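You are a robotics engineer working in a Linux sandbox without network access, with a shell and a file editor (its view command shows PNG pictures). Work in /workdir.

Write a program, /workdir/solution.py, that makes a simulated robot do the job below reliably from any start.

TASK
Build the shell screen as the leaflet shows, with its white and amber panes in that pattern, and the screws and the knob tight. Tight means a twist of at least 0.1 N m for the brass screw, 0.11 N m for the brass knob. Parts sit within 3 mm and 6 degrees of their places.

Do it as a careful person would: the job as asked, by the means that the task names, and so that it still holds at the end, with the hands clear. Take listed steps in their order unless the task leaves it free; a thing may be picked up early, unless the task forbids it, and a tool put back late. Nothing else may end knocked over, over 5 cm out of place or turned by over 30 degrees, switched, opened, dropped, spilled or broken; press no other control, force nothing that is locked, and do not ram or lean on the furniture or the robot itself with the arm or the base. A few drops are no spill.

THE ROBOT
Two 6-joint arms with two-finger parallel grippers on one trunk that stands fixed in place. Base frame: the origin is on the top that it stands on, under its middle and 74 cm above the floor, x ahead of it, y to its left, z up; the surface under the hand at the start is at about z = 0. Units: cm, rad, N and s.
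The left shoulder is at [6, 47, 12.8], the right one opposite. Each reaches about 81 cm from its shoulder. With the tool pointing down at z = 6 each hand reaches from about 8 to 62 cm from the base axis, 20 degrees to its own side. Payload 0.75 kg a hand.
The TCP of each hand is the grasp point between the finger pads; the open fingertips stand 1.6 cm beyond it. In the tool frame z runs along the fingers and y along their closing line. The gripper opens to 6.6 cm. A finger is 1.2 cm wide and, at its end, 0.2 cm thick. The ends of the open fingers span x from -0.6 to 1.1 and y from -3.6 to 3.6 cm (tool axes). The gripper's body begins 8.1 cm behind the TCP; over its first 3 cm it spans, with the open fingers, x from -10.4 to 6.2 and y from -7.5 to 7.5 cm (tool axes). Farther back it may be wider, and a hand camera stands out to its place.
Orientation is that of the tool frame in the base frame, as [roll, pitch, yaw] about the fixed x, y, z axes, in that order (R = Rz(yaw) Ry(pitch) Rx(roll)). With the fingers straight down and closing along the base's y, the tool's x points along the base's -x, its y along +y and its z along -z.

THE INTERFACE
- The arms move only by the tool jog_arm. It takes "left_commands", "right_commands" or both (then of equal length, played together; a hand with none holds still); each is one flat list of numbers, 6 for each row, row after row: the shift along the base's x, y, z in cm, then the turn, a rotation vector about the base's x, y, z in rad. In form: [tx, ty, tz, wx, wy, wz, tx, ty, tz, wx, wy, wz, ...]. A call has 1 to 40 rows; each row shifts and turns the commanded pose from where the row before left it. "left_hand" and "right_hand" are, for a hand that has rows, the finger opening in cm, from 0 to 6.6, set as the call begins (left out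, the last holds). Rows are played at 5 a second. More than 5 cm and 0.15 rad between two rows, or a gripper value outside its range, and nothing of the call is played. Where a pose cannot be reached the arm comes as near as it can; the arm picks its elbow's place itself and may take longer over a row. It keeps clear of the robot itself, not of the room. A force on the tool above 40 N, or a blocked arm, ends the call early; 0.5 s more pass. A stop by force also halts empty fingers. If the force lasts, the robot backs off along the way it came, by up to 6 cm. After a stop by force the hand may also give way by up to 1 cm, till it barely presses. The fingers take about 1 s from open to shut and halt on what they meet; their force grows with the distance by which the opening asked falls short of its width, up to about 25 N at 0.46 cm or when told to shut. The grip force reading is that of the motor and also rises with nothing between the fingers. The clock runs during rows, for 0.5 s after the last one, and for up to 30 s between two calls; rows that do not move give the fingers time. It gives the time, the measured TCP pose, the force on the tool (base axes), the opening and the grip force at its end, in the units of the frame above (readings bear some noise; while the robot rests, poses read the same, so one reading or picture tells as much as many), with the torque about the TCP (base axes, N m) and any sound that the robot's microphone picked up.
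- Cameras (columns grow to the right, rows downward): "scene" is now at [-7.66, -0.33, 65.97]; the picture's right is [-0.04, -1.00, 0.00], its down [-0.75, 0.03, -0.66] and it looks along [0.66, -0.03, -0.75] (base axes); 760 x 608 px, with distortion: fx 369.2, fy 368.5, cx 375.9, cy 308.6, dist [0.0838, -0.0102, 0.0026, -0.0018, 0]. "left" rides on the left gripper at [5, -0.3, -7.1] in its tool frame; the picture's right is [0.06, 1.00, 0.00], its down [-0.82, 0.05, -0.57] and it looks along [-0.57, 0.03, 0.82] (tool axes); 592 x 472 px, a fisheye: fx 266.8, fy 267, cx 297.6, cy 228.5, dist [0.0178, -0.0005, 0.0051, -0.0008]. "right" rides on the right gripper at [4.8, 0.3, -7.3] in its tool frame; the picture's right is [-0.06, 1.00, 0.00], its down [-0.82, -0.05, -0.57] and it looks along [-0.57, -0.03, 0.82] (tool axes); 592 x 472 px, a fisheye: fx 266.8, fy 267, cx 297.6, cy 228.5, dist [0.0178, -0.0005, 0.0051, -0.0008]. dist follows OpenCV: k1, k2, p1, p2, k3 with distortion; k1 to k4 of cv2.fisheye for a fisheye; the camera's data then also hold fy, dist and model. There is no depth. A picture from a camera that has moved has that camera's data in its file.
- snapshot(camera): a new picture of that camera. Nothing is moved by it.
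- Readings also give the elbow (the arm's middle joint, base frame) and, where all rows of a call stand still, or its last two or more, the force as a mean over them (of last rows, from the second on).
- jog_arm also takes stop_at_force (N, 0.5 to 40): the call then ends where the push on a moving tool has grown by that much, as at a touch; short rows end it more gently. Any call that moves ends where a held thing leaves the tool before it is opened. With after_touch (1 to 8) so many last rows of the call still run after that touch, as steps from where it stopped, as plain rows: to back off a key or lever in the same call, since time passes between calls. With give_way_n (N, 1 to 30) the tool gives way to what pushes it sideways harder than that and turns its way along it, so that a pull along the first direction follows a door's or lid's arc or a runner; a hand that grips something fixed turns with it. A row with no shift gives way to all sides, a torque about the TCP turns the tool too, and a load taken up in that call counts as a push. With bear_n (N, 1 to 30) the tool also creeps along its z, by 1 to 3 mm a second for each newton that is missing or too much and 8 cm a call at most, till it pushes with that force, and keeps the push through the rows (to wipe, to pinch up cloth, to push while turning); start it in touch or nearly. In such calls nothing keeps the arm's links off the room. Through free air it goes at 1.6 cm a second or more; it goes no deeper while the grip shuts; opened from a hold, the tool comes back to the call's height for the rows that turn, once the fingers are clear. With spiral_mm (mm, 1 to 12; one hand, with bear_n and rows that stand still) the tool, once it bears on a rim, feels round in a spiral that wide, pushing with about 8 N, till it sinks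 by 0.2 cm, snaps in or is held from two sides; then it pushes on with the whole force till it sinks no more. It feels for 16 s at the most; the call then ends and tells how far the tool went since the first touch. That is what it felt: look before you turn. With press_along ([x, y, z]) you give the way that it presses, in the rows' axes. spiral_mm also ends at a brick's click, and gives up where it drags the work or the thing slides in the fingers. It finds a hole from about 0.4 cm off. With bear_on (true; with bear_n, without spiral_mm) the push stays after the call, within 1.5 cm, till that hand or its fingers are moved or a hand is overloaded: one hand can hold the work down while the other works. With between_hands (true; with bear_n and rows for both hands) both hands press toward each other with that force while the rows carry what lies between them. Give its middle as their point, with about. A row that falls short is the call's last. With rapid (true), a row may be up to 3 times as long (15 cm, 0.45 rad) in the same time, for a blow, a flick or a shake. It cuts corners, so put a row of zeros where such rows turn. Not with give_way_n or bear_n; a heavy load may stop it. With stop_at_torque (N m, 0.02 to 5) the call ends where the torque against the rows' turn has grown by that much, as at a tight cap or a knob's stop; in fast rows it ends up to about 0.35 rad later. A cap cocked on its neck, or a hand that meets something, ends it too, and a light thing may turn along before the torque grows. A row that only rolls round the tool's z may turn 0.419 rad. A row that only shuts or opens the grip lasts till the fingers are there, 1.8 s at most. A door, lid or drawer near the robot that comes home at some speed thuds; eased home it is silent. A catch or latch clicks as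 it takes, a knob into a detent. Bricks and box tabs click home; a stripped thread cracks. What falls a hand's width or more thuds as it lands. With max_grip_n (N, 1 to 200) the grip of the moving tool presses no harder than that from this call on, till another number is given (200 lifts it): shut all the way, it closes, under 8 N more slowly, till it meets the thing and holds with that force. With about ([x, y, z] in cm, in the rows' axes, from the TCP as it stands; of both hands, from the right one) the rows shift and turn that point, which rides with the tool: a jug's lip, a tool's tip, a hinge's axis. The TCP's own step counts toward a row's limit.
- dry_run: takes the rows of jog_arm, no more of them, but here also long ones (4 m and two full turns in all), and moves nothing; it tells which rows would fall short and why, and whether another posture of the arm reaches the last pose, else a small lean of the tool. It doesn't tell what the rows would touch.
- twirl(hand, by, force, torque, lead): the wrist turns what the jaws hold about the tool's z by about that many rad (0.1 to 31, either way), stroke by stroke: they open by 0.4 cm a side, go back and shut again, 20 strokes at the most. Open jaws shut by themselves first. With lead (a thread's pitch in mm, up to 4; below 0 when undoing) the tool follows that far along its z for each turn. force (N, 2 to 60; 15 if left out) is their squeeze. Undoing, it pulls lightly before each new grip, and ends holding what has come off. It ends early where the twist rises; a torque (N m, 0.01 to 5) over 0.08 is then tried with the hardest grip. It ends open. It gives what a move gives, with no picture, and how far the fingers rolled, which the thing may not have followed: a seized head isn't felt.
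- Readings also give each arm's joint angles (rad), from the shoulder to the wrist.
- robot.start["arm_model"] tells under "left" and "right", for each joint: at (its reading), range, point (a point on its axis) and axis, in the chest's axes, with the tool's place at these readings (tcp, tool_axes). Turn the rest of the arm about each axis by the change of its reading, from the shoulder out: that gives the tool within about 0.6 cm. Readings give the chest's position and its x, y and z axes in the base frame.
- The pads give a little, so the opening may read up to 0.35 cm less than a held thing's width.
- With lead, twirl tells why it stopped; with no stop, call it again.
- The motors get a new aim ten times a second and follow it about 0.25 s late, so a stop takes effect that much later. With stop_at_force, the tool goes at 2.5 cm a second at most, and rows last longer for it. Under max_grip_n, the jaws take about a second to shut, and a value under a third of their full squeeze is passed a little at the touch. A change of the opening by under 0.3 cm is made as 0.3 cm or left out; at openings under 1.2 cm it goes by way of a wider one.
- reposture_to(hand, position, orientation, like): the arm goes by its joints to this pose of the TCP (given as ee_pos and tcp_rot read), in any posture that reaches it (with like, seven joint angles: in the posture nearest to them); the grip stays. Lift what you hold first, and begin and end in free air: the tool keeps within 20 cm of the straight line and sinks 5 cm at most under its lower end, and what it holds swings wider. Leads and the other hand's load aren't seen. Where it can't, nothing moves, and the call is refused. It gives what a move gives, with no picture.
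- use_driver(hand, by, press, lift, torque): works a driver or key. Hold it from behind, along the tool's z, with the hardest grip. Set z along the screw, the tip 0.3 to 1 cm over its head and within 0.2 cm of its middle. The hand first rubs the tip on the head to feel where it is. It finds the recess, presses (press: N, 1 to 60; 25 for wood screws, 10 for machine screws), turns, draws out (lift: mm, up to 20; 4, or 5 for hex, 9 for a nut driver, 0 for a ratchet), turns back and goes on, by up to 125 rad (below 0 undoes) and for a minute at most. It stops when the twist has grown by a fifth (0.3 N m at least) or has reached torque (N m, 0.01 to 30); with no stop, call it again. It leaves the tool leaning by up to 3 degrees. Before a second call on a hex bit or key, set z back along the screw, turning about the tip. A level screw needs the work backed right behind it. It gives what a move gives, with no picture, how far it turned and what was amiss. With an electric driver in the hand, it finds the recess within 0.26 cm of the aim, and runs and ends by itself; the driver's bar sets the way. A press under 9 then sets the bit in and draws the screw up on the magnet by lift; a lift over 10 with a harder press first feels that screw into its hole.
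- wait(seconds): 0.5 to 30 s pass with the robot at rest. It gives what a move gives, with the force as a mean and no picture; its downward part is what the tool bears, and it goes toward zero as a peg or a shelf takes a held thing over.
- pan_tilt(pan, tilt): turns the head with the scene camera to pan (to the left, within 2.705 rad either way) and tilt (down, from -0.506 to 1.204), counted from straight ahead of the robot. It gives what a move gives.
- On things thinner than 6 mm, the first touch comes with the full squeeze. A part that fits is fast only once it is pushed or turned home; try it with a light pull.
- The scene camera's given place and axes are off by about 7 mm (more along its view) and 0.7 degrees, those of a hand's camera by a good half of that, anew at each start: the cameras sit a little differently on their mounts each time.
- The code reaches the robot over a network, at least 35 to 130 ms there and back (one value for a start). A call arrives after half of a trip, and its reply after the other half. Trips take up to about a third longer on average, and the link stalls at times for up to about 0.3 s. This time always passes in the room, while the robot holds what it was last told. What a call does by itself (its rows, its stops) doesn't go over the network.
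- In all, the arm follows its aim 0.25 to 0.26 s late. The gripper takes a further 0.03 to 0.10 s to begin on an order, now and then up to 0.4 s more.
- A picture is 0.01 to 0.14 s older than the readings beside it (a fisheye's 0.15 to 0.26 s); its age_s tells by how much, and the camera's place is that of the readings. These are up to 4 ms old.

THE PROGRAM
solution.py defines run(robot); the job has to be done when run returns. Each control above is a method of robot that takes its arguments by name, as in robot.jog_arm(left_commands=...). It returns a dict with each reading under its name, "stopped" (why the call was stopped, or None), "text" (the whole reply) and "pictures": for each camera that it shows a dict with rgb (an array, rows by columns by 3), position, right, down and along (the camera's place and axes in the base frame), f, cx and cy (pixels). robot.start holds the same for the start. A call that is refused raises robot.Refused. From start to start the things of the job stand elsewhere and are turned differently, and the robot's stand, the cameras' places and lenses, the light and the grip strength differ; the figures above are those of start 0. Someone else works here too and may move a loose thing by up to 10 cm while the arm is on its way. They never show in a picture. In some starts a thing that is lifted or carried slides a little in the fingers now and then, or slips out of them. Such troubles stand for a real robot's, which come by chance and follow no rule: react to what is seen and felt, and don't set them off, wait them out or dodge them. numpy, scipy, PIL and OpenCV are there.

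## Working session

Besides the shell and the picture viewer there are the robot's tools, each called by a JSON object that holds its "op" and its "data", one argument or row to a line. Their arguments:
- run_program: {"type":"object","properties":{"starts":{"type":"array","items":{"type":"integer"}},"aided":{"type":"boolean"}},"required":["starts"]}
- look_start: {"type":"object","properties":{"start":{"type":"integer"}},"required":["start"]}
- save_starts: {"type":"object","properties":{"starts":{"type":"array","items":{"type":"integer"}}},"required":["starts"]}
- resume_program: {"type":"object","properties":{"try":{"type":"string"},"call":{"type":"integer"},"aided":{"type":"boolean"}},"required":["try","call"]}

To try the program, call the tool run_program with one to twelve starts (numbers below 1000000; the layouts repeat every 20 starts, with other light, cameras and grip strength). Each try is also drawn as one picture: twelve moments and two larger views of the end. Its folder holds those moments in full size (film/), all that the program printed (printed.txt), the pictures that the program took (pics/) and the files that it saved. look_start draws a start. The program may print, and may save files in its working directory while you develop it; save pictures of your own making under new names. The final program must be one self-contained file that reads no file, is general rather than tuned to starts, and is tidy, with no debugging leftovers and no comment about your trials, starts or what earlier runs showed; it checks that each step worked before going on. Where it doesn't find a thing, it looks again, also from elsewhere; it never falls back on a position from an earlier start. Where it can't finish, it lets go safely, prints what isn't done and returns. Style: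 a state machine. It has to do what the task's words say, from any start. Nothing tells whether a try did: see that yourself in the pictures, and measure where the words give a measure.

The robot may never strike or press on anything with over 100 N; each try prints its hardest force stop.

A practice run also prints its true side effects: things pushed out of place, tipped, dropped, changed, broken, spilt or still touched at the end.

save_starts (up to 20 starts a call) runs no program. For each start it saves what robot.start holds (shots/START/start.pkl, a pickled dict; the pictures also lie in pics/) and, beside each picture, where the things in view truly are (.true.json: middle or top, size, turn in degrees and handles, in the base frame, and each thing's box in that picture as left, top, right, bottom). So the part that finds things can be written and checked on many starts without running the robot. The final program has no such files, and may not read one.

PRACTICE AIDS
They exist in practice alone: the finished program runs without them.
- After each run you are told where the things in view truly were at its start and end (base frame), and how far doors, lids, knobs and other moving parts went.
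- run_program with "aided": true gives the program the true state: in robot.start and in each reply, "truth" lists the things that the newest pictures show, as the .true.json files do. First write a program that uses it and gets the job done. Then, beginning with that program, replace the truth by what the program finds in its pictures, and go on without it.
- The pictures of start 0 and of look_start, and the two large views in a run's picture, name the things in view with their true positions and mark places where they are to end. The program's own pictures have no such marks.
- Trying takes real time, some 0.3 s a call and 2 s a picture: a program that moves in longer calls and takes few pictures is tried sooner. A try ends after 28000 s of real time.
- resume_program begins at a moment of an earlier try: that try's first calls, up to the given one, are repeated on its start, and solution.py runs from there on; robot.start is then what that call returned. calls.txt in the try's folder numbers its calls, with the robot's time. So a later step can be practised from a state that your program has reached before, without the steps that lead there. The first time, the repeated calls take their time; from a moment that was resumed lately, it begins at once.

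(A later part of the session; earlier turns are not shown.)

View /workdir/runs/034_start9/film.png

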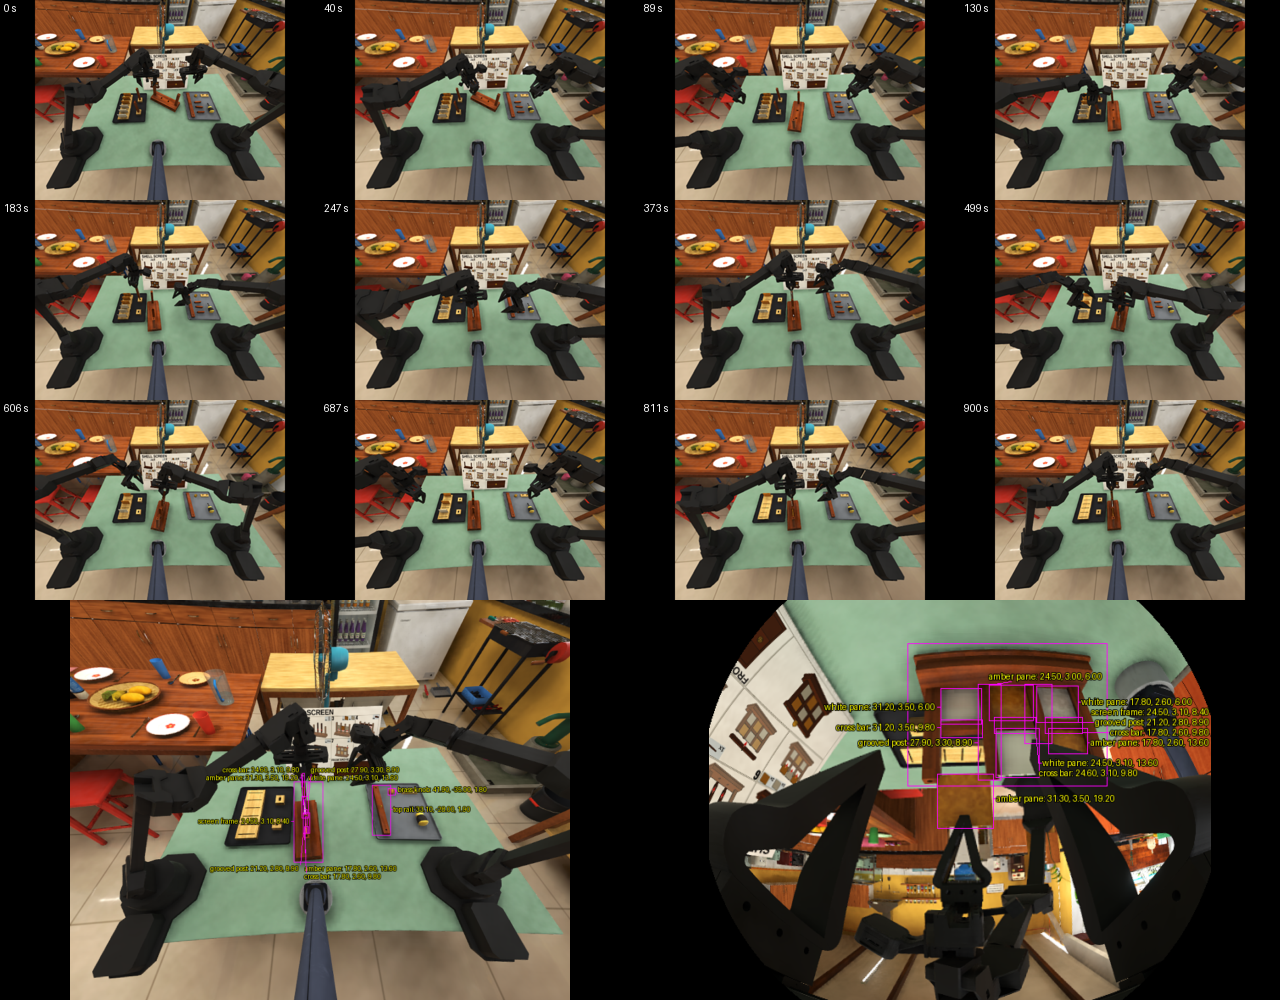

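```bash
dmesg 2>/dev/null | tail -8; cd /workdir; sed -n 740,832p runs/034_start8/printed.txt | cut -c1-210
```

```text
   #513 right -> (44.06,-36.52,6.36|0.0,-0.0,15.4) err [0.13 0.09 0.06|0.1 -0.4 -0.0] F [0.7, 1.0, -1.3] w 3.04 
   #514 fit BLOCK score 0.45 at (44.05,-37.83,0.49|0.1,0.1,-85.1) moved [-0.32 -0.17 0.12|0.0 0.1 -2.6] sd [0.06 0.03 0.07|0.3 0.3 0.4]
   #514 fit 2 score 0.85 at (43.91,-36.48,0.47|-0.0,0.1,-85.1) moved [0.26 0.06 -0.00|-0.1 0.1 -0.0] sd [0.03 0.03 0.04|0.6 0.6 1.7]
   #515 right -> (44.00,-36.46,4.27|0.0,-0.0,15.5) err [0.06 -0.02 0.01|-0.1 -0.0 -0.1] F [-2.5, -1.1, -0.7] w 3.04 
   #516 right -> (44.00,-36.46,3.47|0.0,-0.0,15.5) err [0.01 0.07 -0.03|0.1 -0.2 -0.2] F [-0.5, -0.5, -0.7] w 3.04 
   #517 grip (0,) w 0.95 force 33.6
   #518 right -> (43.99,-36.43,7.47|-0.0,0.0,15.3) err [-0.14 -0.07 -0.12|-0.3 0.3 -0.0] F [-2.5, 0.0, -2.6] w 0.95 
   #519 fit SCREW score 0.69 at (43.77,-36.56,4.38|-1.0,0.3,15.4) moved [0.02 -0.06 -0.00|-0.8 -0.3 0.0] sd [0.05 0.02 0.03|0.7 1.3 0.6]
   #519 find_held held (-0.12,-0.06,-2.97|-0.8,-0.1,0.0) 
== #519 t=966 CARRY step 12 screw frame (23.85,-3.07,0.00|0.0,0.0,-16.1)
   #520 left -> (21.83,14.17,27.84|-0.0,-37.2,-106.1) err [0.08 0.02 0.33|-0.3 -0.8 -0.2] F [2.3, -2.3, 3.8] w 6.58 
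   #521 right -> (13.83,-0.11,22.41|0.0,0.0,-16.1) err [-0.20 0.09 0.44|1.0 0.3 0.1] F [1.8, 8.1, 5.4] w 0.95 
   #522 fit 34 score 0.82 at (23.93,-2.95,-0.01|0.2,-0.1,-16.1) moved [0.04 0.13 -0.02|0.2 -0.1 0.1] sd [0.02 0.02 0.03|0.1 0.1 0.1]
   #523 fit 34 score 0.89 at (23.88,-3.05,-0.02|0.0,0.0,-16.1) moved [0.05 0.03 -0.01|-0.0 0.0 0.0] sd [0.01 0.02 0.02|0.1 0.1 0.1]
   #522 fit SCREW score 0.74 at (13.43,-0.08,19.88|-0.4,1.2,-16.0) moved [-0.04 -0.02 -0.00|-0.3 0.7 0.0] sd [0.05 0.03 0.03|0.7 1.3 0.6]
   #523 fit SCREW score 0.91 at (13.42,-0.09,19.96|-0.5,1.2,-16.0) moved [-0.00 -0.01 0.08|-0.0 -0.0 0.0] sd [0.05 0.04 0.06|0.8 1.2 0.6]
   #523 find_held held (-0.16,-0.08,-2.89|-1.1,0.5,0.0) 
   #523 sight_both foot -0.27 -0.03 2.13 rot [-0.5   1.16  0.11] held [ 0.16 -0.08  2.89] [([43.1, -33.2, 1.4], -86.0, 0), ([13.2, 0.0, 20.9], -118.0, 3)]
== #523 t=976 INSERT step 12 screw frame (23.86,-3.07,-0.00|0.0,0.0,-16.1)
   #524 right -> (13.87,-0.10,21.22|0.0,0.0,-16.1) err [0.04 0.06 -0.24|0.1 0.1 -0.1] F [-0.4, 1.6, -1.3] w 0.95 
   #526 fit 34 score 0.81 at (23.84,-3.12,0.00|0.0,-0.0,-16.1) moved [0.00 -0.05 0.01|0.0 -0.0 0.0] sd [0.02 0.02 0.03|0.0 0.1 0.1]
   #527 fit 34 score 0.88 at (23.84,-3.08,-0.00|0.0,0.0,-16.1) moved [0.01 0.04 -0.00|0.0 0.0 -0.0] sd [0.01 0.02 0.02|0.1 0.1 0.1]
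   #526 fit SCREW score 0.72 at (13.73,-0.21,18.22|-1.2,-1.4,-16.1) moved [0.07 -0.01 -0.01|-0.1 -2.2 -0.0] sd [0.03 0.02 0.03|0.7 0.9 0.6]
   #527 fit SCREW score 0.43 at (13.73,-0.21,18.23|-1.2,-1.4,-16.1) moved [-0.00 -0.00 0.01|-0.0 -0.0 0.0] sd [0.04 0.04 0.08|0.7 0.9 0.6]
   #527 find_held held (-0.09,-0.09,-2.90|-1.3,-1.7,0.0) 
   #527 sight_both foot 0.06 -0.03 0.39 rot [-1.24 -1.38  0.06] held [ 0.09 -0.09  2.9 ] [([43.1, -33.2, 1.4], -86.0, 0), ([13.4, -0.1, 19.2], -118.0, 3)]
   #527 aim [0 0] calls 4 foot 0.06 -0.03 0.39 rot [-1.24 -1.38  0.06] held [ 0.09 -0.09  2.9 ] [([43.1, -33.2, 1.4], -86.0, 0), ([13.4, -0.1, 19.2], -118.0, 3)]
   #528 dip 1.09 (13.83,0.04,20.04|-1.2,0.2,-16.1) F [0.9, 3.8, 0.4]
   #529 fit 34 score 0.82 at (23.85,-3.07,-0.00|0.0,-0.0,-16.2) moved [-0.00 0.03 0.00|-0.0 -0.0 -0.0] sd [0.02 0.02 0.03|0.0 0.1 0.1]
   #530 fit 34 score 0.87 at (23.84,-3.09,-0.00|-0.0,0.0,-16.2) moved [0.01 -0.02 0.00|-0.0 0.0 -0.0] sd [0.01 0.02 0.02|0.1 0.1 0.1]
   #529 fit SCREW score 0.32 at (13.68,-0.08,17.14|-2.5,-1.3,-16.0) moved [-0.02 -0.00 -0.00|-0.0 0.3 0.0] sd [0.07 0.04 0.03|0.9 1.6 0.6]
   #530 fit SCREW score 0.00 at (13.70,-0.08,17.14|-2.5,-1.5,-16.0) moved [0.00 0.00 0.00|-0.0 -0.0 -0.0] sd [0.13 0.04 0.03|0.9 1.7 0.6]
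   #529 fit SCREW score 0.79 at (13.55,-0.00,17.13|-2.3,2.6,-16.1) moved [-0.16 0.04 -0.01|0.3 4.2 0.1] sd [0.14 0.10 0.11|2.9 3.1 2.0]
   #530 fit SCREW score 0.00 at (13.55,-0.00,17.13|-2.3,2.6,-16.1) moved [0.00 -0.00 0.00|0.0 0.0 -0.0] sd [0.15 0.11 0.13|2.9 3.1 2.0]
   #530 find_held held (-0.26,-0.06,-2.92|-1.0,2.5,0.0) 
   #530 sight_both foot -0.17 0.08 -0.69 rot [-2.29  2.63  0.15] held [ 0.26 -0.06  2.92] [([43.1, -33.2, 1.4], -86.0, 0), ([13.4, 0.0, 18.1], -118.0, 5)]
   #531 right -> (13.96,-0.14,19.28|0.0,0.0,-16.2) err [-0.13 0.01 0.40|0.5 0.2 0.0] F [1.3, 10.9, 12.3] w 0.95 T
== #531 t=985 FASTEN step 12 screw frame (23.86,-3.08,-0.00|0.0,0.0,-16.2)
   #532 left -> (22.00,31.00,26.00|0.0,-0.0,-34.4) err [0.00 -0.15 0.00|-0.7 -0.1 0.2] F [1.8, -1.7, 3.6] w 6.58 
   #533 roll (2.85, 0.2) {} -> False at 2.85 Tz 0.030 (13.75,-0.13,19.64|-0.2,0.9,-87.6) w 0.95 
   #534 grip (2.58,) w 2.55 force 0.0
   #535 roll (-2.85, 0.4) {} -> False at -2.84 Tz 0.028 (13.80,-0.04,19.43|-0.6,0.9,-121.9) w 2.55 [([43.1, -33.2, 1.4], -86.0, 0), ([13.4, -0.1, 17.7], 168.0, 0), ([42.2, -27.1, 1.8], -86.0, 0)]
   #536 fit 34 score 0.21 at (23.75,-3.02,-0.02|0.0,0.1,-16.1) moved [-0.12 0.02 -0.01|0.0 0.1 0.1] sd [0.02 0.02 0.03|0.1 0.1 0.1]
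FASTEN: the frame is not where it was
== #536 t=998 RECOVER step 12 screw frame (23.86,-3.08,-0.00|0.0,0.0,-16.2)
   #537 grip (6.6,) w 6.58 force 0.1
   #538 grip (4.05,) w 4.05 force 0.1
   #540 right -> (22.00,-31.00,26.00|0.0,-0.0,34.4) err [-0.09 0.08 -0.05|-0.3 -0.5 0.4] F [0.9, 3.0, 3.0] w 4.05 
== #541 t=1013 PARK step 12 screw frame (23.91,-2.91,0.00|0.0,0.0,-16.2)
== #541 t=1013 FASTEN step 12 screw frame (23.91,-2.91,0.00|0.0,0.0,-16.2)
   #542 right -> (13.84,0.01,21.27|0.0,0.0,-16.2) err [-0.11 0.07 0.01|0.3 0.3 -0.2] F [1.7, 11.9, 5.4] w 2.55 
   #543 roll (-2.85, 0.4) {} -> False at -2.84 Tz -0.019 (13.74,0.15,20.95|-0.7,0.3,-121.7) w 2.55 [([43.1, -33.2, 1.4], -86.0, 0), ([13.4, -0.1, 17.7], 168.0, 0), ([42.2, -27.1, 1.8], -86.0, 0)]
   #544 fit 34 score 0.19 at (23.75,-2.93,-0.01|0.0,0.2,-15.7) moved [-0.14 -0.07 -0.01|0.0 0.2 0.5] sd [0.03 0.02 0.03|0.1 0.1 0.1]
FASTEN: the frame is not where it was
== #544 t=1022 RECOVER step 12 screw frame (23.91,-2.91,0.00|0.0,0.0,-16.2)
   #545 grip (6.6,) w 6.58 force 0.1
   #546 grip (4.05,) w 4.05 force 0.0
   #548 right -> (22.00,-31.00,26.00|0.0,-0.0,34.4) err [0.02 0.01 -0.04|-0.2 -0.2 0.1] F [2.3, 2.9, 3.3] w 4.05 
== #549 t=1037 PARK step 12 screw frame (23.91,-2.91,0.00|0.0,0.0,-16.2)
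== #549 t=1037 FASTEN step 12 screw frame (23.91,-2.91,0.00|0.0,0.0,-16.2)
   #550 right -> (13.84,0.02,21.27|0.0,0.0,-16.2) err [-0.07 -0.00 0.37|0.8 0.0 0.1] F [1.4, 8.4, 6.0] w 2.55 
   #551 roll (-2.85, 0.4) {} -> False at -2.84 Tz 0.016 (13.73,0.06,20.90|-0.8,0.4,-121.9) w 2.55 [([43.1, -33.2, 1.4], -86.0, 0), ([13.4, -0.1, 17.7], 168.0, 0), ([42.2, -27.1, 1.8], -86.0, 0)]
   #552 fit 34 score 0.21 at (23.76,-2.72,-0.01|0.2,0.2,-15.5) moved [-0.19 0.13 -0.01|0.1 0.2 0.7] sd [0.03 0.02 0.03|0.1 0.1 0.1]
FASTEN: the frame is not where it was
== #552 t=1045 RECOVER step 12 screw frame (23.91,-2.91,0.00|0.0,0.0,-16.2)
   #553 grip (6.6,) w 6.58 force 0.1
   #554 grip (4.05,) w 4.05 force 0.0
   #556 right -> (22.00,-31.00,26.00|0.0,-0.0,34.4) err [0.04 -0.02 -0.24|-0.1 -0.6 -0.0] F [0.8, 1.5, -0.3] w 4.05 
== #557 t=1061 PARK step 12 screw frame (23.91,-2.90,0.00|0.0,0.0,-16.2)
== #557 t=1061 FASTEN step 12 screw frame (23.91,-2.90,0.00|0.0,0.0,-16.2)
   #558 right -> (13.85,0.02,21.27|0.0,0.0,-16.2) err [-0.23 0.00 -0.16|0.2 0.2 -0.3] F [0.7, 4.4, 2.2] w 2.55 
   #559 roll (-2.85, 0.4) {} -> False at -2.85 Tz -0.036 (13.73,0.15,20.85|-0.8,0.2,-121.2) w 2.55 [([43.1, -33.2, 1.4], -86.0, 0), ([13.4, -0.1, 17.7], 168.0, 0), ([42.2, -27.1, 1.8], -86.0, 0)]
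   #560 fit 34 score 0.89 at (23.76,-3.02,0.03|-0.0,0.1,-15.8) moved [-0.11 -0.16 0.03|-0.0 0.1 0.5] sd [0.02 0.01 0.02|0.0 0.1 0.0]
   #561 right -> (13.62,-0.22,19.83|0.0,-0.0,-121.1) err [0.03 0.16 -0.13|0.8 0.4 0.1] F [2.4, 10.6, 2.9] w 2.55 
   #562 right -> (13.62,-0.22,19.83|0.0,-0.0,-121.1) err [-0.02 -0.04 -0.14|0.2 0.1 0.1] F [0.5, 2.5, 0.6] w 2.55 
   #563 right -> (13.62,-0.22,19.83|0.0,-0.0,-121.1) err [-0.04 -0.12 -0.05|-0.0 0.2 0.1] F [-0.7, -6.0, -3.4] w 2.55 
   #564 right -> (13.62,-0.22,19.83|0.0,-0.0,-121.1) err [0.02 -0.06 0.06|0.2 0.1 0.1] F [-2.0, -12.0, -6.9] w 2.55 
   #565 grip (0,) w 0.9 force 33.2
   #566 roll (2.85, 0.2) {'stop_at_torque': 0.05} -> False at 2.85 Tz -0.001 (13.69,-0.28,19.88|0.2,0.2,-87.8) w 0.9 
   #567 grip (2.58,) w 2.6 force 0.0
   #568 roll (-2.85, 0.4) {} -> False at -2.84 Tz 0.000 (13.64,-0.31,19.85|-0.2,0.1,-121.7) w 2.6 [([43.1, -33.2, 1.4], -86.0, 0), ([13.3, -0.1, 17.6], -154.0, 0), ([42.2, -27.1, 1.8], -86.0, 0)]
   #569 fit 34 score 0.22 at (23.78,-2.76,-0.00|0.1,0.1,-15.2) moved [-0.13 0.22 -0.01|0.1 0.1 0.6] sd [0.02 0.02 0.02|0.1 0.1 0.1]
FASTEN: the frame is not where it was
== #569 t=1096 RECOVER step 12 screw frame (23.85,-3.01,0.01|0.0,0.0,-15.8)
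   #570 grip (6.6,) w 6.58 force 0.1
   #571 grip (4.1,) w 4.1 force 0.0
   #573 right -> (22.00,-31.00,26.00|0.0,-0.0,34.4) err [0.20 -0.06 0.03|0.4 -0.4 -0.3] F [0.0, 0.8, 0.1] w 4.1 
== #574 t=1112 PARK step 12 screw frame (23.79,-2.91,0.00|0.0,0.0,-16.1)
== #574 t=1112 FASTEN step 12 screw frame (23.79,-2.91,0.00|0.0,0.0,-16.1)
   #575 right -> (13.72,-0.01,21.27|0.0,0.0,-16.1) err [0.07 -0.00 0.23|0.8 -0.0 -0.2] F [1.9, 11.0, 6.4] w 2.6 
   #576 roll (-2.85, 0.4) {} -> False at -2.84 Tz 0.024 (13.80,0.02,21.07|-0.6,0.5,-121.9) w 2.6 [([43.1, -33.2, 1.4], -86.0, 0), ([13.3, -0.1, 17.6], -154.0, 0), ([42.2, -27.1, 1.8], -86.0, 0)]
   #577 fit 34 score 0.25 at (23.81,-2.81,0.01|0.1,0.1,-14.8) moved [-0.00 0.11 0.01|0.1 0.1 1.3] sd [0.02 0.02 0.03|0.1 0.1 0.1]
FASTEN: the frame is not where it was
```

```bash
cd /workdir; sed -n 715,790p runs/034_start4/printed.txt | cut -c1-230; echo; sed -n 150,182p runs/034_start4/printed.txt | cut -c1-170
```

```text
   #481 sight_both foot 0.01 0.02 -0.48 rot [-0.86  0.58  0.03] held [0.41 0.01 2.07] 
   #482 right -> (23.96,-3.38,17.64|0.3,-0.2,-14.5) err [0.01 -0.06 0.58|0.9 0.0 -0.0] F [1.9, 4.6, 3.9] w 2.44 T
   #483 grip (4.0,) w 3.94 force 0.1
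   #484 right -> (23.97,-3.49,21.18|1.0,-0.1,-14.5) err [-0.12 -0.23 0.05|-0.3 0.2 -0.1] F [-4.0, -10.4, -6.4] w 3.94 
== #484 t=967 CHECK step 11 top rail frame (23.56,-3.27,0.02|-0.0,0.0,-14.2)
   #485 right -> (22.00,-31.00,26.00|0.0,-0.0,34.4) err [0.04 -0.14 0.09|0.1 -0.3 -0.3] F [3.8, 3.3, 4.2] w 3.94 
   #486 left -> (27.50,12.25,25.16|-0.0,-37.3,-104.2) err [-0.03 0.22 -0.06|0.2 -0.4 -0.1] F [-2.0, 3.7, -4.3] w 6.58 
   #487 fit 33 score 0.82 at (23.55,-3.24,0.00|0.0,0.1,-14.3) moved [-0.02 0.03 -0.02|0.0 0.0 -0.1] sd [0.01 0.02 0.02|0.1 0.1 0.1]
   #487 fit RAIL score 0.92 at (23.58,-3.25,16.17|-0.3,0.1,-14.3) moved [0.01 0.01 -0.01|-0.2 0.1 -0.0] sd [0.06 0.05 0.02|0.4 0.3 0.6]
== #487 t=974 PARK step 12 screw frame (23.57,-3.26,0.02|-0.0,0.0,-14.3)
== #487 t=974 FIND step 12 screw frame (23.57,-3.26,0.02|-0.0,0.0,-14.3)
   #489 right -> (43.08,-38.65,9.39|-0.1,-0.0,12.7) err [0.18 -0.14 0.04|-0.4 -0.2 0.3] F [-3.1, -2.0, -2.1] w 3.94 
   #490 fit BLOCK score 0.70 at (43.19,-40.15,0.56|0.0,-0.1,-85.2) moved [-0.29 0.09 0.16|-0.0 -0.0 0.8] sd [0.01 0.02 0.06|0.3 0.3 0.4]
   #490 fit 2 score 0.89 at (43.01,-38.42,0.55|0.0,-0.1,-85.3) moved [0.04 -0.02 -0.00|0.0 0.0 -0.1] sd [0.03 0.04 0.04|0.6 0.6 4.5]
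== #490 t=979 GRASP step 12 screw frame (23.57,-3.26,0.02|-0.0,0.0,-14.3)
   #491 right -> (43.11,-38.40,6.55|0.0,-0.0,13.0) err [0.18 0.04 0.10|0.1 -0.3 -0.0] F [3.3, 0.9, 1.2] w 3.04 
   #492 fit BLOCK score 0.81 at (43.63,-40.00,-0.31|0.0,-0.1,-85.8) moved [-0.12 0.45 -0.86|-0.0 0.0 -0.6] sd [0.02 0.02 0.07|0.3 0.3 0.3]
   #492 fit 2 score 0.85 at (43.43,-38.36,-0.31|-0.0,0.0,-85.9) moved [0.09 -0.05 0.00|-0.0 0.0 0.0] sd [0.03 0.03 0.04|0.6 0.6 1.7]
   #493 right -> (43.53,-38.34,3.49|0.0,-0.0,13.0) err [0.16 -0.01 0.01|-0.1 -0.2 -0.1] F [-0.5, -0.3, -0.9] w 3.04 
   #494 right -> (43.53,-38.34,2.69|0.0,-0.0,13.0) err [0.21 0.01 0.30|-0.1 -0.3 -0.1] F [-2.0, 0.1, 4.5] w 3.04 
   #495 right -> (43.53,-38.34,2.69|0.0,-0.0,13.0) err [0.20 -0.00 0.29|0.1 -0.5 -0.1] F [1.6, -0.2, 8.4] w 3.04 
   #496 right -> (43.53,-38.34,2.69|0.0,-0.0,13.0) err [0.20 0.01 0.29|-0.0 -0.6 -0.0] F [5.1, 0.4, 9.9] w 3.04 
   #497 right -> (43.53,-38.34,2.69|0.0,-0.0,13.0) err [0.19 -0.00 0.30|0.1 -0.5 -0.0] F [1.9, -1.0, 9.2] w 3.04 
   #498 right -> (43.53,-38.34,2.69|0.0,-0.0,13.0) err [0.20 0.00 0.29|0.0 -0.7 -0.0] F [2.5, 0.7, 11.7] w 3.04 
   #499 right -> (43.53,-38.34,2.69|0.0,-0.0,13.0) err [0.19 -0.00 0.29|0.1 -0.7 -0.0] F [0.5, -0.6, 11.8] w 3.04 
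   #500 grip (0,) w 0.94 force 27.0
   #501 right -> (43.70,-38.29,6.99|-0.0,-0.4,13.0) err [-0.65 -0.15 -1.16|-0.3 1.7 0.3] F [1.1, 1.0, -3.5] w 0.96 
   #502 fit SCREW score 0.85 at (42.75,-38.51,2.56|-0.3,1.2,13.3) moved [0.12 -0.03 0.00|-0.3 -0.8 0.0] sd [0.04 0.02 0.03|0.7 1.1 0.6]
   #502 find_held held (-0.21,-0.03,-3.29|-0.3,-0.2,0.0) 
== #502 t=999 CARRY step 12 screw frame (23.57,-3.26,0.02|-0.0,0.0,-14.3)
   #503 left -> (21.00,13.92,27.85|-0.0,-37.3,-104.3) err [-0.14 0.09 0.27|-0.3 -0.6 -0.0] F [2.4, -2.4, 1.9] w 6.58 
   #504 right -> (13.54,-0.66,22.74|-0.0,0.0,-14.3) err [-0.51 0.06 -0.23|1.0 0.9 0.2] F [-1.3, 2.5, 0.1] w 0.96 
   #505 fit 34 score 0.84 at (23.63,-3.32,0.08|0.1,-0.2,-14.3) moved [0.08 -0.05 0.06|0.1 -0.2 -0.0] sd [0.02 0.02 0.03|0.1 0.1 0.1]
   #506 fit 34 score 0.90 at (23.49,-3.31,0.01|-0.0,0.0,-14.3) moved [-0.02 0.02 -0.01|-0.0 0.0 0.0] sd [0.01 0.02 0.02|0.1 0.1 0.1]
   #505 fit SCREW score 0.46 at (12.73,-0.56,19.23|0.4,0.8,-14.0) moved [0.02 0.01 -0.00|0.2 -0.4 -0.0] sd [0.05 0.04 0.03|0.8 1.5 0.6]
   #506 fit SCREW score 0.10 at (12.73,-0.56,19.23|0.4,0.8,-14.0) moved [0.00 -0.00 0.00|-0.0 -0.0 0.0] sd [0.06 0.05 0.08|0.8 1.5 0.6]
   #505 fit SCREW score 0.72 at (12.81,-0.60,19.22|-0.1,-2.3,-14.0) moved [0.12 -0.01 -0.01|-0.4 -3.5 -0.0] sd [0.08 0.06 0.10|2.0 2.3 2.0]
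   #506 fit SCREW score 0.05 at (12.81,-0.60,19.22|-0.2,-2.3,-14.0) moved [0.00 -0.00 0.00|-0.0 -0.0 0.0] sd [0.09 0.06 0.12|2.0 2.3 2.0]
   #506 find_held held (-0.09,-0.03,-3.29|-0.8,-3.7,0.0) 
   #506 sight_both foot -0.46 -0.01 1.37 rot [-0.13 -2.3   0.28] held [ 0.09 -0.03  3.29] [([12.2, -0.2, 21.1], -114.0, 0), ([42.6, -41.8, 1.4], -86.0, 0)]
== #506 t=1009 INSERT step 12 screw frame (23.52,-3.32,0.02|-0.0,0.0,-14.3)
   #507 right -> (13.37,-0.69,21.64|-0.0,0.0,-14.3) err [-0.36 0.11 -0.15|0.5 0.4 -0.3] F [0.8, 4.7, 2.1] w 0.96 
   #511 fit 34 score 0.84 at (23.53,-3.33,0.02|-0.0,-0.1,-14.4) moved [0.02 -0.01 0.01|0.0 -0.1 -0.1] sd [0.02 0.02 0.03|0.0 0.1 0.1]
   #512 fit 34 score 0.91 at (23.51,-3.32,0.03|-0.0,0.0,-14.3) moved [0.01 0.01 0.01|-0.0 0.0 0.0] sd [0.01 0.02 0.02|0.1 0.1 0.1]
   #511 fit SCREW score 0.83 at (13.25,-0.70,18.17|-0.4,-2.2,-14.7) moved [-0.04 0.01 0.00|0.2 0.8 -0.0] sd [0.04 0.03 0.03|0.7 1.3 0.6]
   #512 fit SCREW score 0.22 at (13.25,-0.70,18.17|-0.4,-2.2,-14.7) moved [0.00 0.00 -0.00|0.0 -0.0 -0.0] sd [0.05 0.04 0.08|0.7 1.3 0.6]
   #512 find_held held (-0.13,-0.02,-3.29|-0.6,-2.9,0.0) 
   #512 sight_both foot -0.01 -0.01 0.32 rot [-0.42 -2.15 -0.36] held [ 0.13 -0.02  3.29] [([12.6, -0.3, 20.1], -115.0, 1), ([42.6, -41.8, 1.4], -86.0, 0)]
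   #512 aim [0 0] calls 6 foot -0.01 -0.01 0.32 rot [-0.42 -2.15 -0.36] held [ 0.13 -0.02  3.29] [([12.6, -0.3, 20.1], -115.0, 1), ([42.6, -41.8, 1.4], -86.0, 0)]
   #513 dip 1.02 (13.39,-0.51,20.65|-0.6,0.7,-14.7) F [0.3, 0.7, 0.0]
   #514 fit 34 score 0.83 at (23.53,-3.33,0.03|0.0,-0.1,-14.3) moved [0.02 -0.01 0.01|0.0 -0.1 0.0] sd [0.02 0.02 0.03|0.0 0.1 0.1]
   #515 fit 34 score 0.90 at (23.50,-3.32,0.01|-0.0,0.0,-14.3) moved [0.00 0.01 -0.00|-0.0 0.0 -0.0] sd [0.01 0.02 0.02|0.1 0.1 0.1]
   #514 fit SCREW score 0.83 at (13.22,-0.57,17.37|-1.2,-2.0,-14.7) moved [0.00 0.01 0.00|0.1 0.0 -0.0] sd [0.06 0.04 0.03|0.9 1.7 0.6]
   #515 fit SCREW score 0.00 at (13.22,-0.57,17.37|-1.2,-2.0,-14.7) moved [0.00 0.00 0.00|0.0 -0.0 0.0] sd [0.07 0.05 0.09|0.9 1.7 0.6]
   #515 find_held held (-0.13,-0.01,-3.29|-0.5,-2.9,-0.0) 
   #515 sight_both foot -0.07 0.12 -0.47 rot [-1.21 -2.03 -0.36] held [ 0.13 -0.01  3.29] [([12.6, -0.2, 19.3], -115.0, 1), ([42.6, -41.8, 1.4], -86.0, 0)]
   #516 right -> (13.39,-0.73,19.67|-0.0,-0.0,-14.3) err [-0.12 0.03 0.51|0.9 0.3 -0.2] F [0.6, 0.6, 3.3] w 0.96 T
== #516 t=1022 FASTEN step 12 screw frame (23.51,-3.33,0.02|-0.0,-0.0,-14.3)
   #517 left -> (22.00,31.00,26.00|0.0,-0.0,-34.4) err [0.05 -0.11 -0.14|-0.4 -0.2 0.3] F [-0.5, -0.2, -2.8] w 6.58 
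   #518 roll (2.85, 0.2) {} -> False at 2.84 Tz 0.019 (13.04,-0.67,20.13|-0.4,1.6,-78.8) w 0.96 
   #519 grip (2.58,) w 2.56 force 0.0
   #520 jog_arm   heard: thud
   #520 roll (-2.85, 0.4) {} -> False at -2.83 Tz 0.004 (13.25,-0.72,19.52|-0.7,0.9,-114.2) w 2.56 [([1.5, 8.5, 0.4], -147.0, 79), ([42.6, -41.8, 1.4], -86.0, 0), ([41.5, -32.1, 1.8], -86.0, 0)]
   #521 fit 34 score 0.89 at (23.56,-3.00,-0.01|0.2,-0.1,-12.7) moved [-0.04 0.34 -0.02|0.2 -0.1 1.6] sd [0.01 0.01 0.02|0.0 0.1 0.0]
   #522 right -> (13.14,-0.87,19.83|0.0,-0.0,-113.9) err [-0.01 0.04 -0.37|0.7 0.4 -0.1] F [1.9, 8.5, 2.8] w 2.56 
   #523 right -> (13.14,-0.87,19.83|0.0,-0.0,-113.9) err [-0.19 -0.08 -0.27|0.3 0.2 0.3] F [-0.2, 3.8, 1.8] w 2.56 
   #524 right -> (13.14,-0.87,19.83|0.0,-0.0,-113.9) err [-0.08 -0.11 -0.14|0.2 0.1 -0.1] F [-1.1, -5.0, -3.0] w 2.56 
   #525 right -> (13.14,-0.87,19.83|0.0,-0.0,-113.9) err [-0.01 -0.12 0.12|0.3 -0.1 -0.0] F [-1.0, -6.7, -3.2] w 2.56 
   #526 right -> (13.14,-0.87,19.83|0.0,-0.0,-113.9) err [0.05 0.04 0.08|0.5 -0.0 -0.1] F [1.4, 8.2, 4.4] w 2.56 
   #527 grip (0,) w 0.0 force 21.5
FASTEN: the fingers missed the screw
== #527 t=1045 RECOVER step 12 screw frame (23.51,-3.13,0.01|-0.0,-0.0,-12.8)
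   #528 grip (6.6,) w 6.58 force 0.0
   #529 grip (1.5,) w 1.5 force 0.0
   #531 right -> (22.00,-31.00,26.00|0.0,-0.0,34.4) err [0.05 -0.05 0.05|0.4 -0.5 0.3] F [2.7, 2.0, 2.0] w 1.5 
== #532 t=1061 PARK step 12 screw frame (23.60,-3.19,0.00|0.0,-0.0,-14.3)

   #92 fit POST score 0.74 at (25.76,3.63,4.58|-0.5,0.1,15.3) moved [0.05 0.00 -0.01|0.0 -0.1 0.2] sd [0.05 0.02 0.05|0.1 0.2 0.4]
   #93 fit POST score 0.94 at (25.75,3.63,4.54|-0.5,0.3,15.3) moved [-0.01 -0.00 -0.05|-0.0 0.2 0.0] sd [0.02 0.04 0.06|0.2 0.2 0.5]
   #93 find_held held (-0.29,0.02,-14.77|0.1,-0.3,0.3) 
   #93 sight_both foot -0.17 -0.10 1.61 rot [-0.46  0.26  0.15] held [ 0.29  0.02 14.77] 
== #93 t=201 INSERT step 1 post frame (22.63,2.88,0.02|-0.1,0.0,15.2)
   #94 left -> (26.25,3.89,18.19|-0.2,0.4,14.9) err [0.07 -0.05 -0.14|-0.2 -0.0 0.1] F [3.3, -4.3, 2.0] w 1.54 
   #95 fit 18 score 0.90 at (22.63,2.87,0.02|-0.1,0.0,15.2) moved [-0.01 -0.00 0.01|0.0 -0.0 0.0] sd [0.02 0.01 0.02|0.0 0.1 0.0]
   #96 fit 18 score 0.88 at (22.64,2.87,0.03|-0.1,0.0,15.1) moved [0.01 -0.00 0.01|0.0 -0.0 -0.1] sd [0.01 0.02 0.01|0.1 0.1 0.1]
   #95 fit POST score 0.69 at (25.93,3.59,3.32|-0.2,-0.0,15.3) moved [0.01 0.01 0.03|0.0 -0.1 0.1] sd [0.05 0.03 0.05|0.1 0.2 0.5]
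   #96 fit POST score 0.92 at (25.94,3.59,3.31|-0.2,0.1,15.4) moved [0.00 -0.00 -0.02|-0.0 0.1 0.0] sd [0.02 0.04 0.06|0.2 0.2 0.5]
   #96 find_held held (-0.28,0.03,-14.76|0.1,-0.3,0.4) 
   #96 sight_both foot 0.02 -0.18 0.38 rot [-0.14  0.03  0.21] held [ 0.28  0.03 14.76] 
   #97 aim [0 0] calls 4 foot 0.01 -0.05 0.38 rot [-0.07  0.05  0.17] held [ 0.28  0.03 14.76] 
   #98 dip 1.08 (26.31,3.78,17.13|0.9,0.6,14.9) F [4.1, -7.6, 3.6]
   #99 fit 18 score 0.89 at (22.62,2.85,0.01|-0.1,0.0,15.2) moved [-0.00 -0.02 -0.00|-0.0 -0.0 0.0] sd [0.02 0.01 0.02|0.0 0.1 0.0]
   #100 fit 18 score 0.89 at (22.62,2.88,0.03|-0.1,0.0,15.1) moved [0.02 0.01 0.01|0.0 -0.0 -0.0] sd [0.01 0.02 0.01|0.1 0.1 0.1]
   #99 fit POST score 0.64 at (25.82,3.77,2.39|0.7,0.1,15.5) moved [0.03 -0.07 0.01|-0.3 -0.2 0.1] sd [0.09 0.03 0.06|0.1 0.4 0.5]
   #100 fit POST score 0.94 at (25.85,3.78,2.37|0.7,0.1,15.5) moved [0.03 -0.00 -0.02|0.0 -0.0 0.0] sd [0.03 0.04 0.07|0.2 0.2 0.5]
   #100 find_held held (-0.22,-0.04,-14.76|-0.2,-0.6,0.5) 
   #100 sight_both foot -0.00 0.03 -0.56 rot [0.79 0.07 0.38] held [ 0.22 -0.04 14.76] 
   #101 left -> (26.22,3.86,15.27|0.1,0.6,14.6) err [0.04 -0.04 0.59|-0.6 -0.3 0.0] F [2.3, -4.2, 6.2] w 1.54 T
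   #102 grip (3.1,) w 3.13 force 0.1
   #103 left -> (26.27,3.79,21.00|-0.6,0.5,14.6) err [-0.12 0.09 0.02|0.1 0.2 0.0] F [-5.3, 10.0, -6.2] w 3.13 
== #103 t=215 CHECK step 1 post frame (22.61,2.87,0.02|-0.1,0.0,15.2)
   #104 left -> (22.00,31.00,26.00|0.0,-0.0,-34.4) err [0.08 -0.05 0.08|0.1 -0.5 0.0] F [1.6, -1.5, 0.6] w 3.13 
   #105 fit 18 score 0.82 at (22.61,2.87,0.01|-0.1,0.0,15.1) moved [0.01 0.00 -0.00|-0.0 -0.0 -0.1] sd [0.01 0.02 0.01|0.1 0.1 0.1]
   #105 fit POST score 0.85 at (25.86,3.75,1.62|-0.0,0.0,15.1) moved [-0.00 -0.01 0.51|0.1 0.0 -0.0] sd [0.03 0.05 0.06|0.6 0.2 0.6]
CHECK: the post is not quite home
== #105 t=220 RECOVER step 1 post frame (22.61,2.88,0.02|-0.1,0.0,15.1)
   #106 grip (4.63,) w 4.63 force 0.1
   #107 grip (6.6,) w 6.58 force 0.1
   #108 right -> (22.00,-31.00,26.00|0.0,-0.0,34.4) err [0.06 -0.05 0.14|0.3 -0.3 -0.4] F [1.5, 0.4, 2.1] w 6.58 
== #109 t=230 PARK step 1 post frame (22.62,3.08,0.00|-0.0,0.0,15.0)
```

```bash
cd /workdir; sed -n 735,765p runs/034_start6/printed.txt | cut -c1-200
```

```text
   #482 right -> (22.00,-31.00,26.00|0.0,-0.0,34.4) err [-0.14 0.08 -0.02|-0.2 -0.5 -0.2] F [1.8, 0.6, 1.8] w 4.06 
   #483 left -> (27.56,12.35,25.14|-0.0,-37.2,-105.1) err [-0.03 0.03 -0.12|0.2 -0.3 -0.0] F [2.9, -2.9, 0.6] w 6.59 
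   #484 fit 33 score 0.84 at (23.45,-3.05,-0.01|0.0,-0.0,-15.2) moved [0.06 0.05 -0.00|0.0 -0.0 -0.0] sd [0.01 0.02 0.02|0.1 0.1 0.1]
   #484 fit RAIL score 0.92 at (23.44,-3.06,16.12|-0.2,-0.0,-15.2) moved [0.01 0.01 -0.02|-0.2 -0.0 -0.0] sd [0.06 0.05 0.02|0.4 0.3 0.5]
== #484 t=914 PARK step 12 screw frame (23.43,-3.06,-0.01|0.0,0.0,-15.2)
== #484 t=914 FIND step 12 screw frame (23.43,-3.06,-0.01|0.0,0.0,-15.2)
   #486 right -> (26.51,-39.17,9.40|-0.0,0.0,20.9) err [0.18 -0.04 -0.09|-0.2 -0.3 0.1] F [3.9, 1.0, 1.3] w 4.06 
   #487 fit BLOCK score 0.17 at (24.09,-37.27,0.36|-0.0,-0.0,-28.7) moved [-1.22 0.56 -0.04|0.0 -0.0 0.2] sd [0.04 0.05 0.14|0.3 0.3 0.7]
   #487 fit 2 score 0.55 at (25.76,-39.49,0.35|0.0,-0.0,-28.9) moved [-0.43 -0.57 -0.05|0.0 -0.0 0.0] sd [0.06 0.06 0.19|0.6 0.6 4.6]
== #487 t=919 GRASP step 12 screw frame (23.43,-3.06,-0.01|0.0,0.0,-15.2)
   #488 right -> (25.85,-39.46,6.35|0.0,-0.0,20.8) err [0.18 0.09 0.06|-0.1 -0.2 0.4] F [-0.6, 1.0, -0.9] w 3.06 
   #489 fit BLOCK score 0.10 at (25.12,-37.81,0.47|-0.0,-0.0,-28.3) moved [-0.06 0.60 0.08|0.0 -0.0 0.7] sd [0.05 0.04 0.13|0.3 0.3 0.8]
   #489 fit 2 score 0.54 at (25.85,-39.50,0.36|-0.0,0.0,-29.0) moved [0.08 0.04 0.01|-0.0 0.0 -0.0] sd [0.06 0.06 0.17|0.6 0.6 1.7]
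   #490 right -> (25.95,-39.46,4.16|0.0,-0.0,20.7) err [0.35 0.23 0.75|0.7 -1.3 0.4] F [-5.1, -1.3, 27.2] w 3.06 
   #491 jog_arm STOP stopped in row 4 (right hand): the force on the tool passed its limit at 48 N (the readings are from after the 
   #491 right -> (25.95,-39.46,3.36|0.0,-0.0,20.7) err [0.60 0.34 1.56|0.9 -2.3 0.7] F [-2.0, -3.0, 9.8] w 3.04 
GRASP: the right arm was stopped: stopped in row 4 (right hand): the force on the tool passed its limit at 48 N (the readings are from after the stop); the commanded pose is now the measured one
== #491 t=924 RECOVER step 12 screw frame (23.43,-3.06,-0.01|0.0,0.0,-15.2)
   #492 grip (6.6,) w 6.59 force 0.0
   #493 left -> (22.00,31.00,26.00|0.0,-0.0,-34.4) err [0.05 -0.12 -0.15|-0.6 -0.2 0.4] F [2.1, -1.6, -0.1] w 6.59 
   #494 grip (4.54,) w 4.54 force 0.1
   #495 right -> (22.00,-31.00,26.00|0.0,-0.0,34.4) err [-0.26 -0.16 -0.10|-0.1 0.6 -0.3] F [0.0, -0.5, -0.2] w 4.54 
== #496 t=937 PARK step 12 screw frame (23.42,-3.06,-0.00|0.0,0.0,-15.5)
== #496 t=937 FIND step 12 screw frame (23.42,-3.06,-0.00|0.0,0.0,-15.5)
   #498 right -> (43.98,-39.55,9.41|-0.1,-0.0,11.1) err [0.27 0.10 0.08|-0.1 0.0 0.1] F [5.9, 1.6, 1.1] w 4.04 
   #499 fit BLOCK score 0.69 at (43.58,-37.55,0.49|-0.0,0.0,-88.3) moved [-0.26 -0.20 0.08|-0.1 0.1 -1.9] sd [0.01 0.02 0.05|0.3 0.3 0.3]
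   #499 fit 2 score 0.94 at (43.60,-39.33,0.48|-0.0,0.0,-88.5) moved [-0.00 -0.00 -0.00|0.0 0.0 -0.2] sd [0.03 0.03 0.04|0.6 0.6 4.5]
== #499 t=942 GRASP step 12 screw frame (23.42,-3.06,-0.00|0.0,0.0,-15.5)
   #500 right -> (43.70,-39.31,6.48|0.0,-0.0,11.5) err [0.06 0.01 0.08|0.0 -0.3 -0.1] F [-0.7, 0.8, 0.1] w 3.04 
   #501 fit BLOCK score 0.98 at (43.59,-37.63,0.49|-0.1,0.1,-88.5) moved [0.08 0.00 0.00|-0.1 0.1 -0.2] sd [0.01 0.01 0.03|0.3 0.3 0.2]
   #501 fit 2 score 0.82 at (43.61,-39.39,0.48|-0.1,0.1,-88.7) moved [-0.01 0.00 -0.00|-0.0 -0.0 -0.0] sd [0.02 0.03 0.04|0.6 0.6 1.7]
```

```bash
cd /workdir; python3 tmp/fv.py 034_start8 536 544 560 514 -c 2 -g 1.3 -z 1.3; cp tmp/a.png tmp/b.png; python3 tmp/fv.py 034_start4 490 492 502 505 -c 2 -g 1.2 -z 1.3;  sed -n 182,192p runs/034_start4/printed.txt | cut -c1-170
```

```text
== #109 t=230 PARK step 1 post frame (22.62,3.08,0.00|-0.0,0.0,15.0)
== #109 t=230 CHECK step 1 post frame (22.62,3.08,0.00|-0.0,0.0,15.0)
   #110 right -> (30.02,-11.50,13.00|0.0,-37.2,105.0) err [0.11 0.09 0.06|0.0 -0.5 -0.0] F [0.0, 0.7, -2.5] w 6.58 
   #111 fit 18 score 0.82 at (22.61,2.83,-0.06|-0.1,0.0,15.0) moved [-0.08 -0.23 -0.06|-0.1 0.0 0.0] sd [0.01 0.02 0.01|0.1 0.1 0.1]
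   #111 fit POST score 0.89 at (25.87,3.78,1.35|0.1,0.1,15.0) moved [-0.01 -0.01 0.25|0.1 0.1 -0.0] sd [0.03 0.05 0.05|0.6 0.2 0.6]
== #111 t=234 PARK step 2 white pane frame (22.62,2.92,-0.00|-0.0,0.0,15.0)
== #111 t=234 FIND step 2 white pane frame (22.62,2.92,-0.00|-0.0,0.0,15.0)
   #113 left -> (24.79,31.32,12.82|0.1,0.1,-91.9) err [0.12 -0.02 0.01|-0.1 -0.5 -0.2] F [3.6, -2.5, 2.9] w 3.24 
   #114 fit RACK score 0.77 at (34.60,31.14,0.56|0.1,0.2,-2.2) moved [-0.55 -0.11 0.16|-0.0 0.0 -0.1] sd [0.01 0.03 0.05|0.3 0.2 0.1]
   #114 fit 1 score 0.98 at (24.57,31.55,0.59|0.2,-0.0,88.0) moved [-0.04 -0.31 0.00|0.3 -0.0 -0.0] sd [0.07 0.05 0.04|0.5 0.5 0.2]
== #114 t=240 GRASP step 2 white pane frame (22.62,2.92,-0.00|-0.0,0.0,15.0)
```

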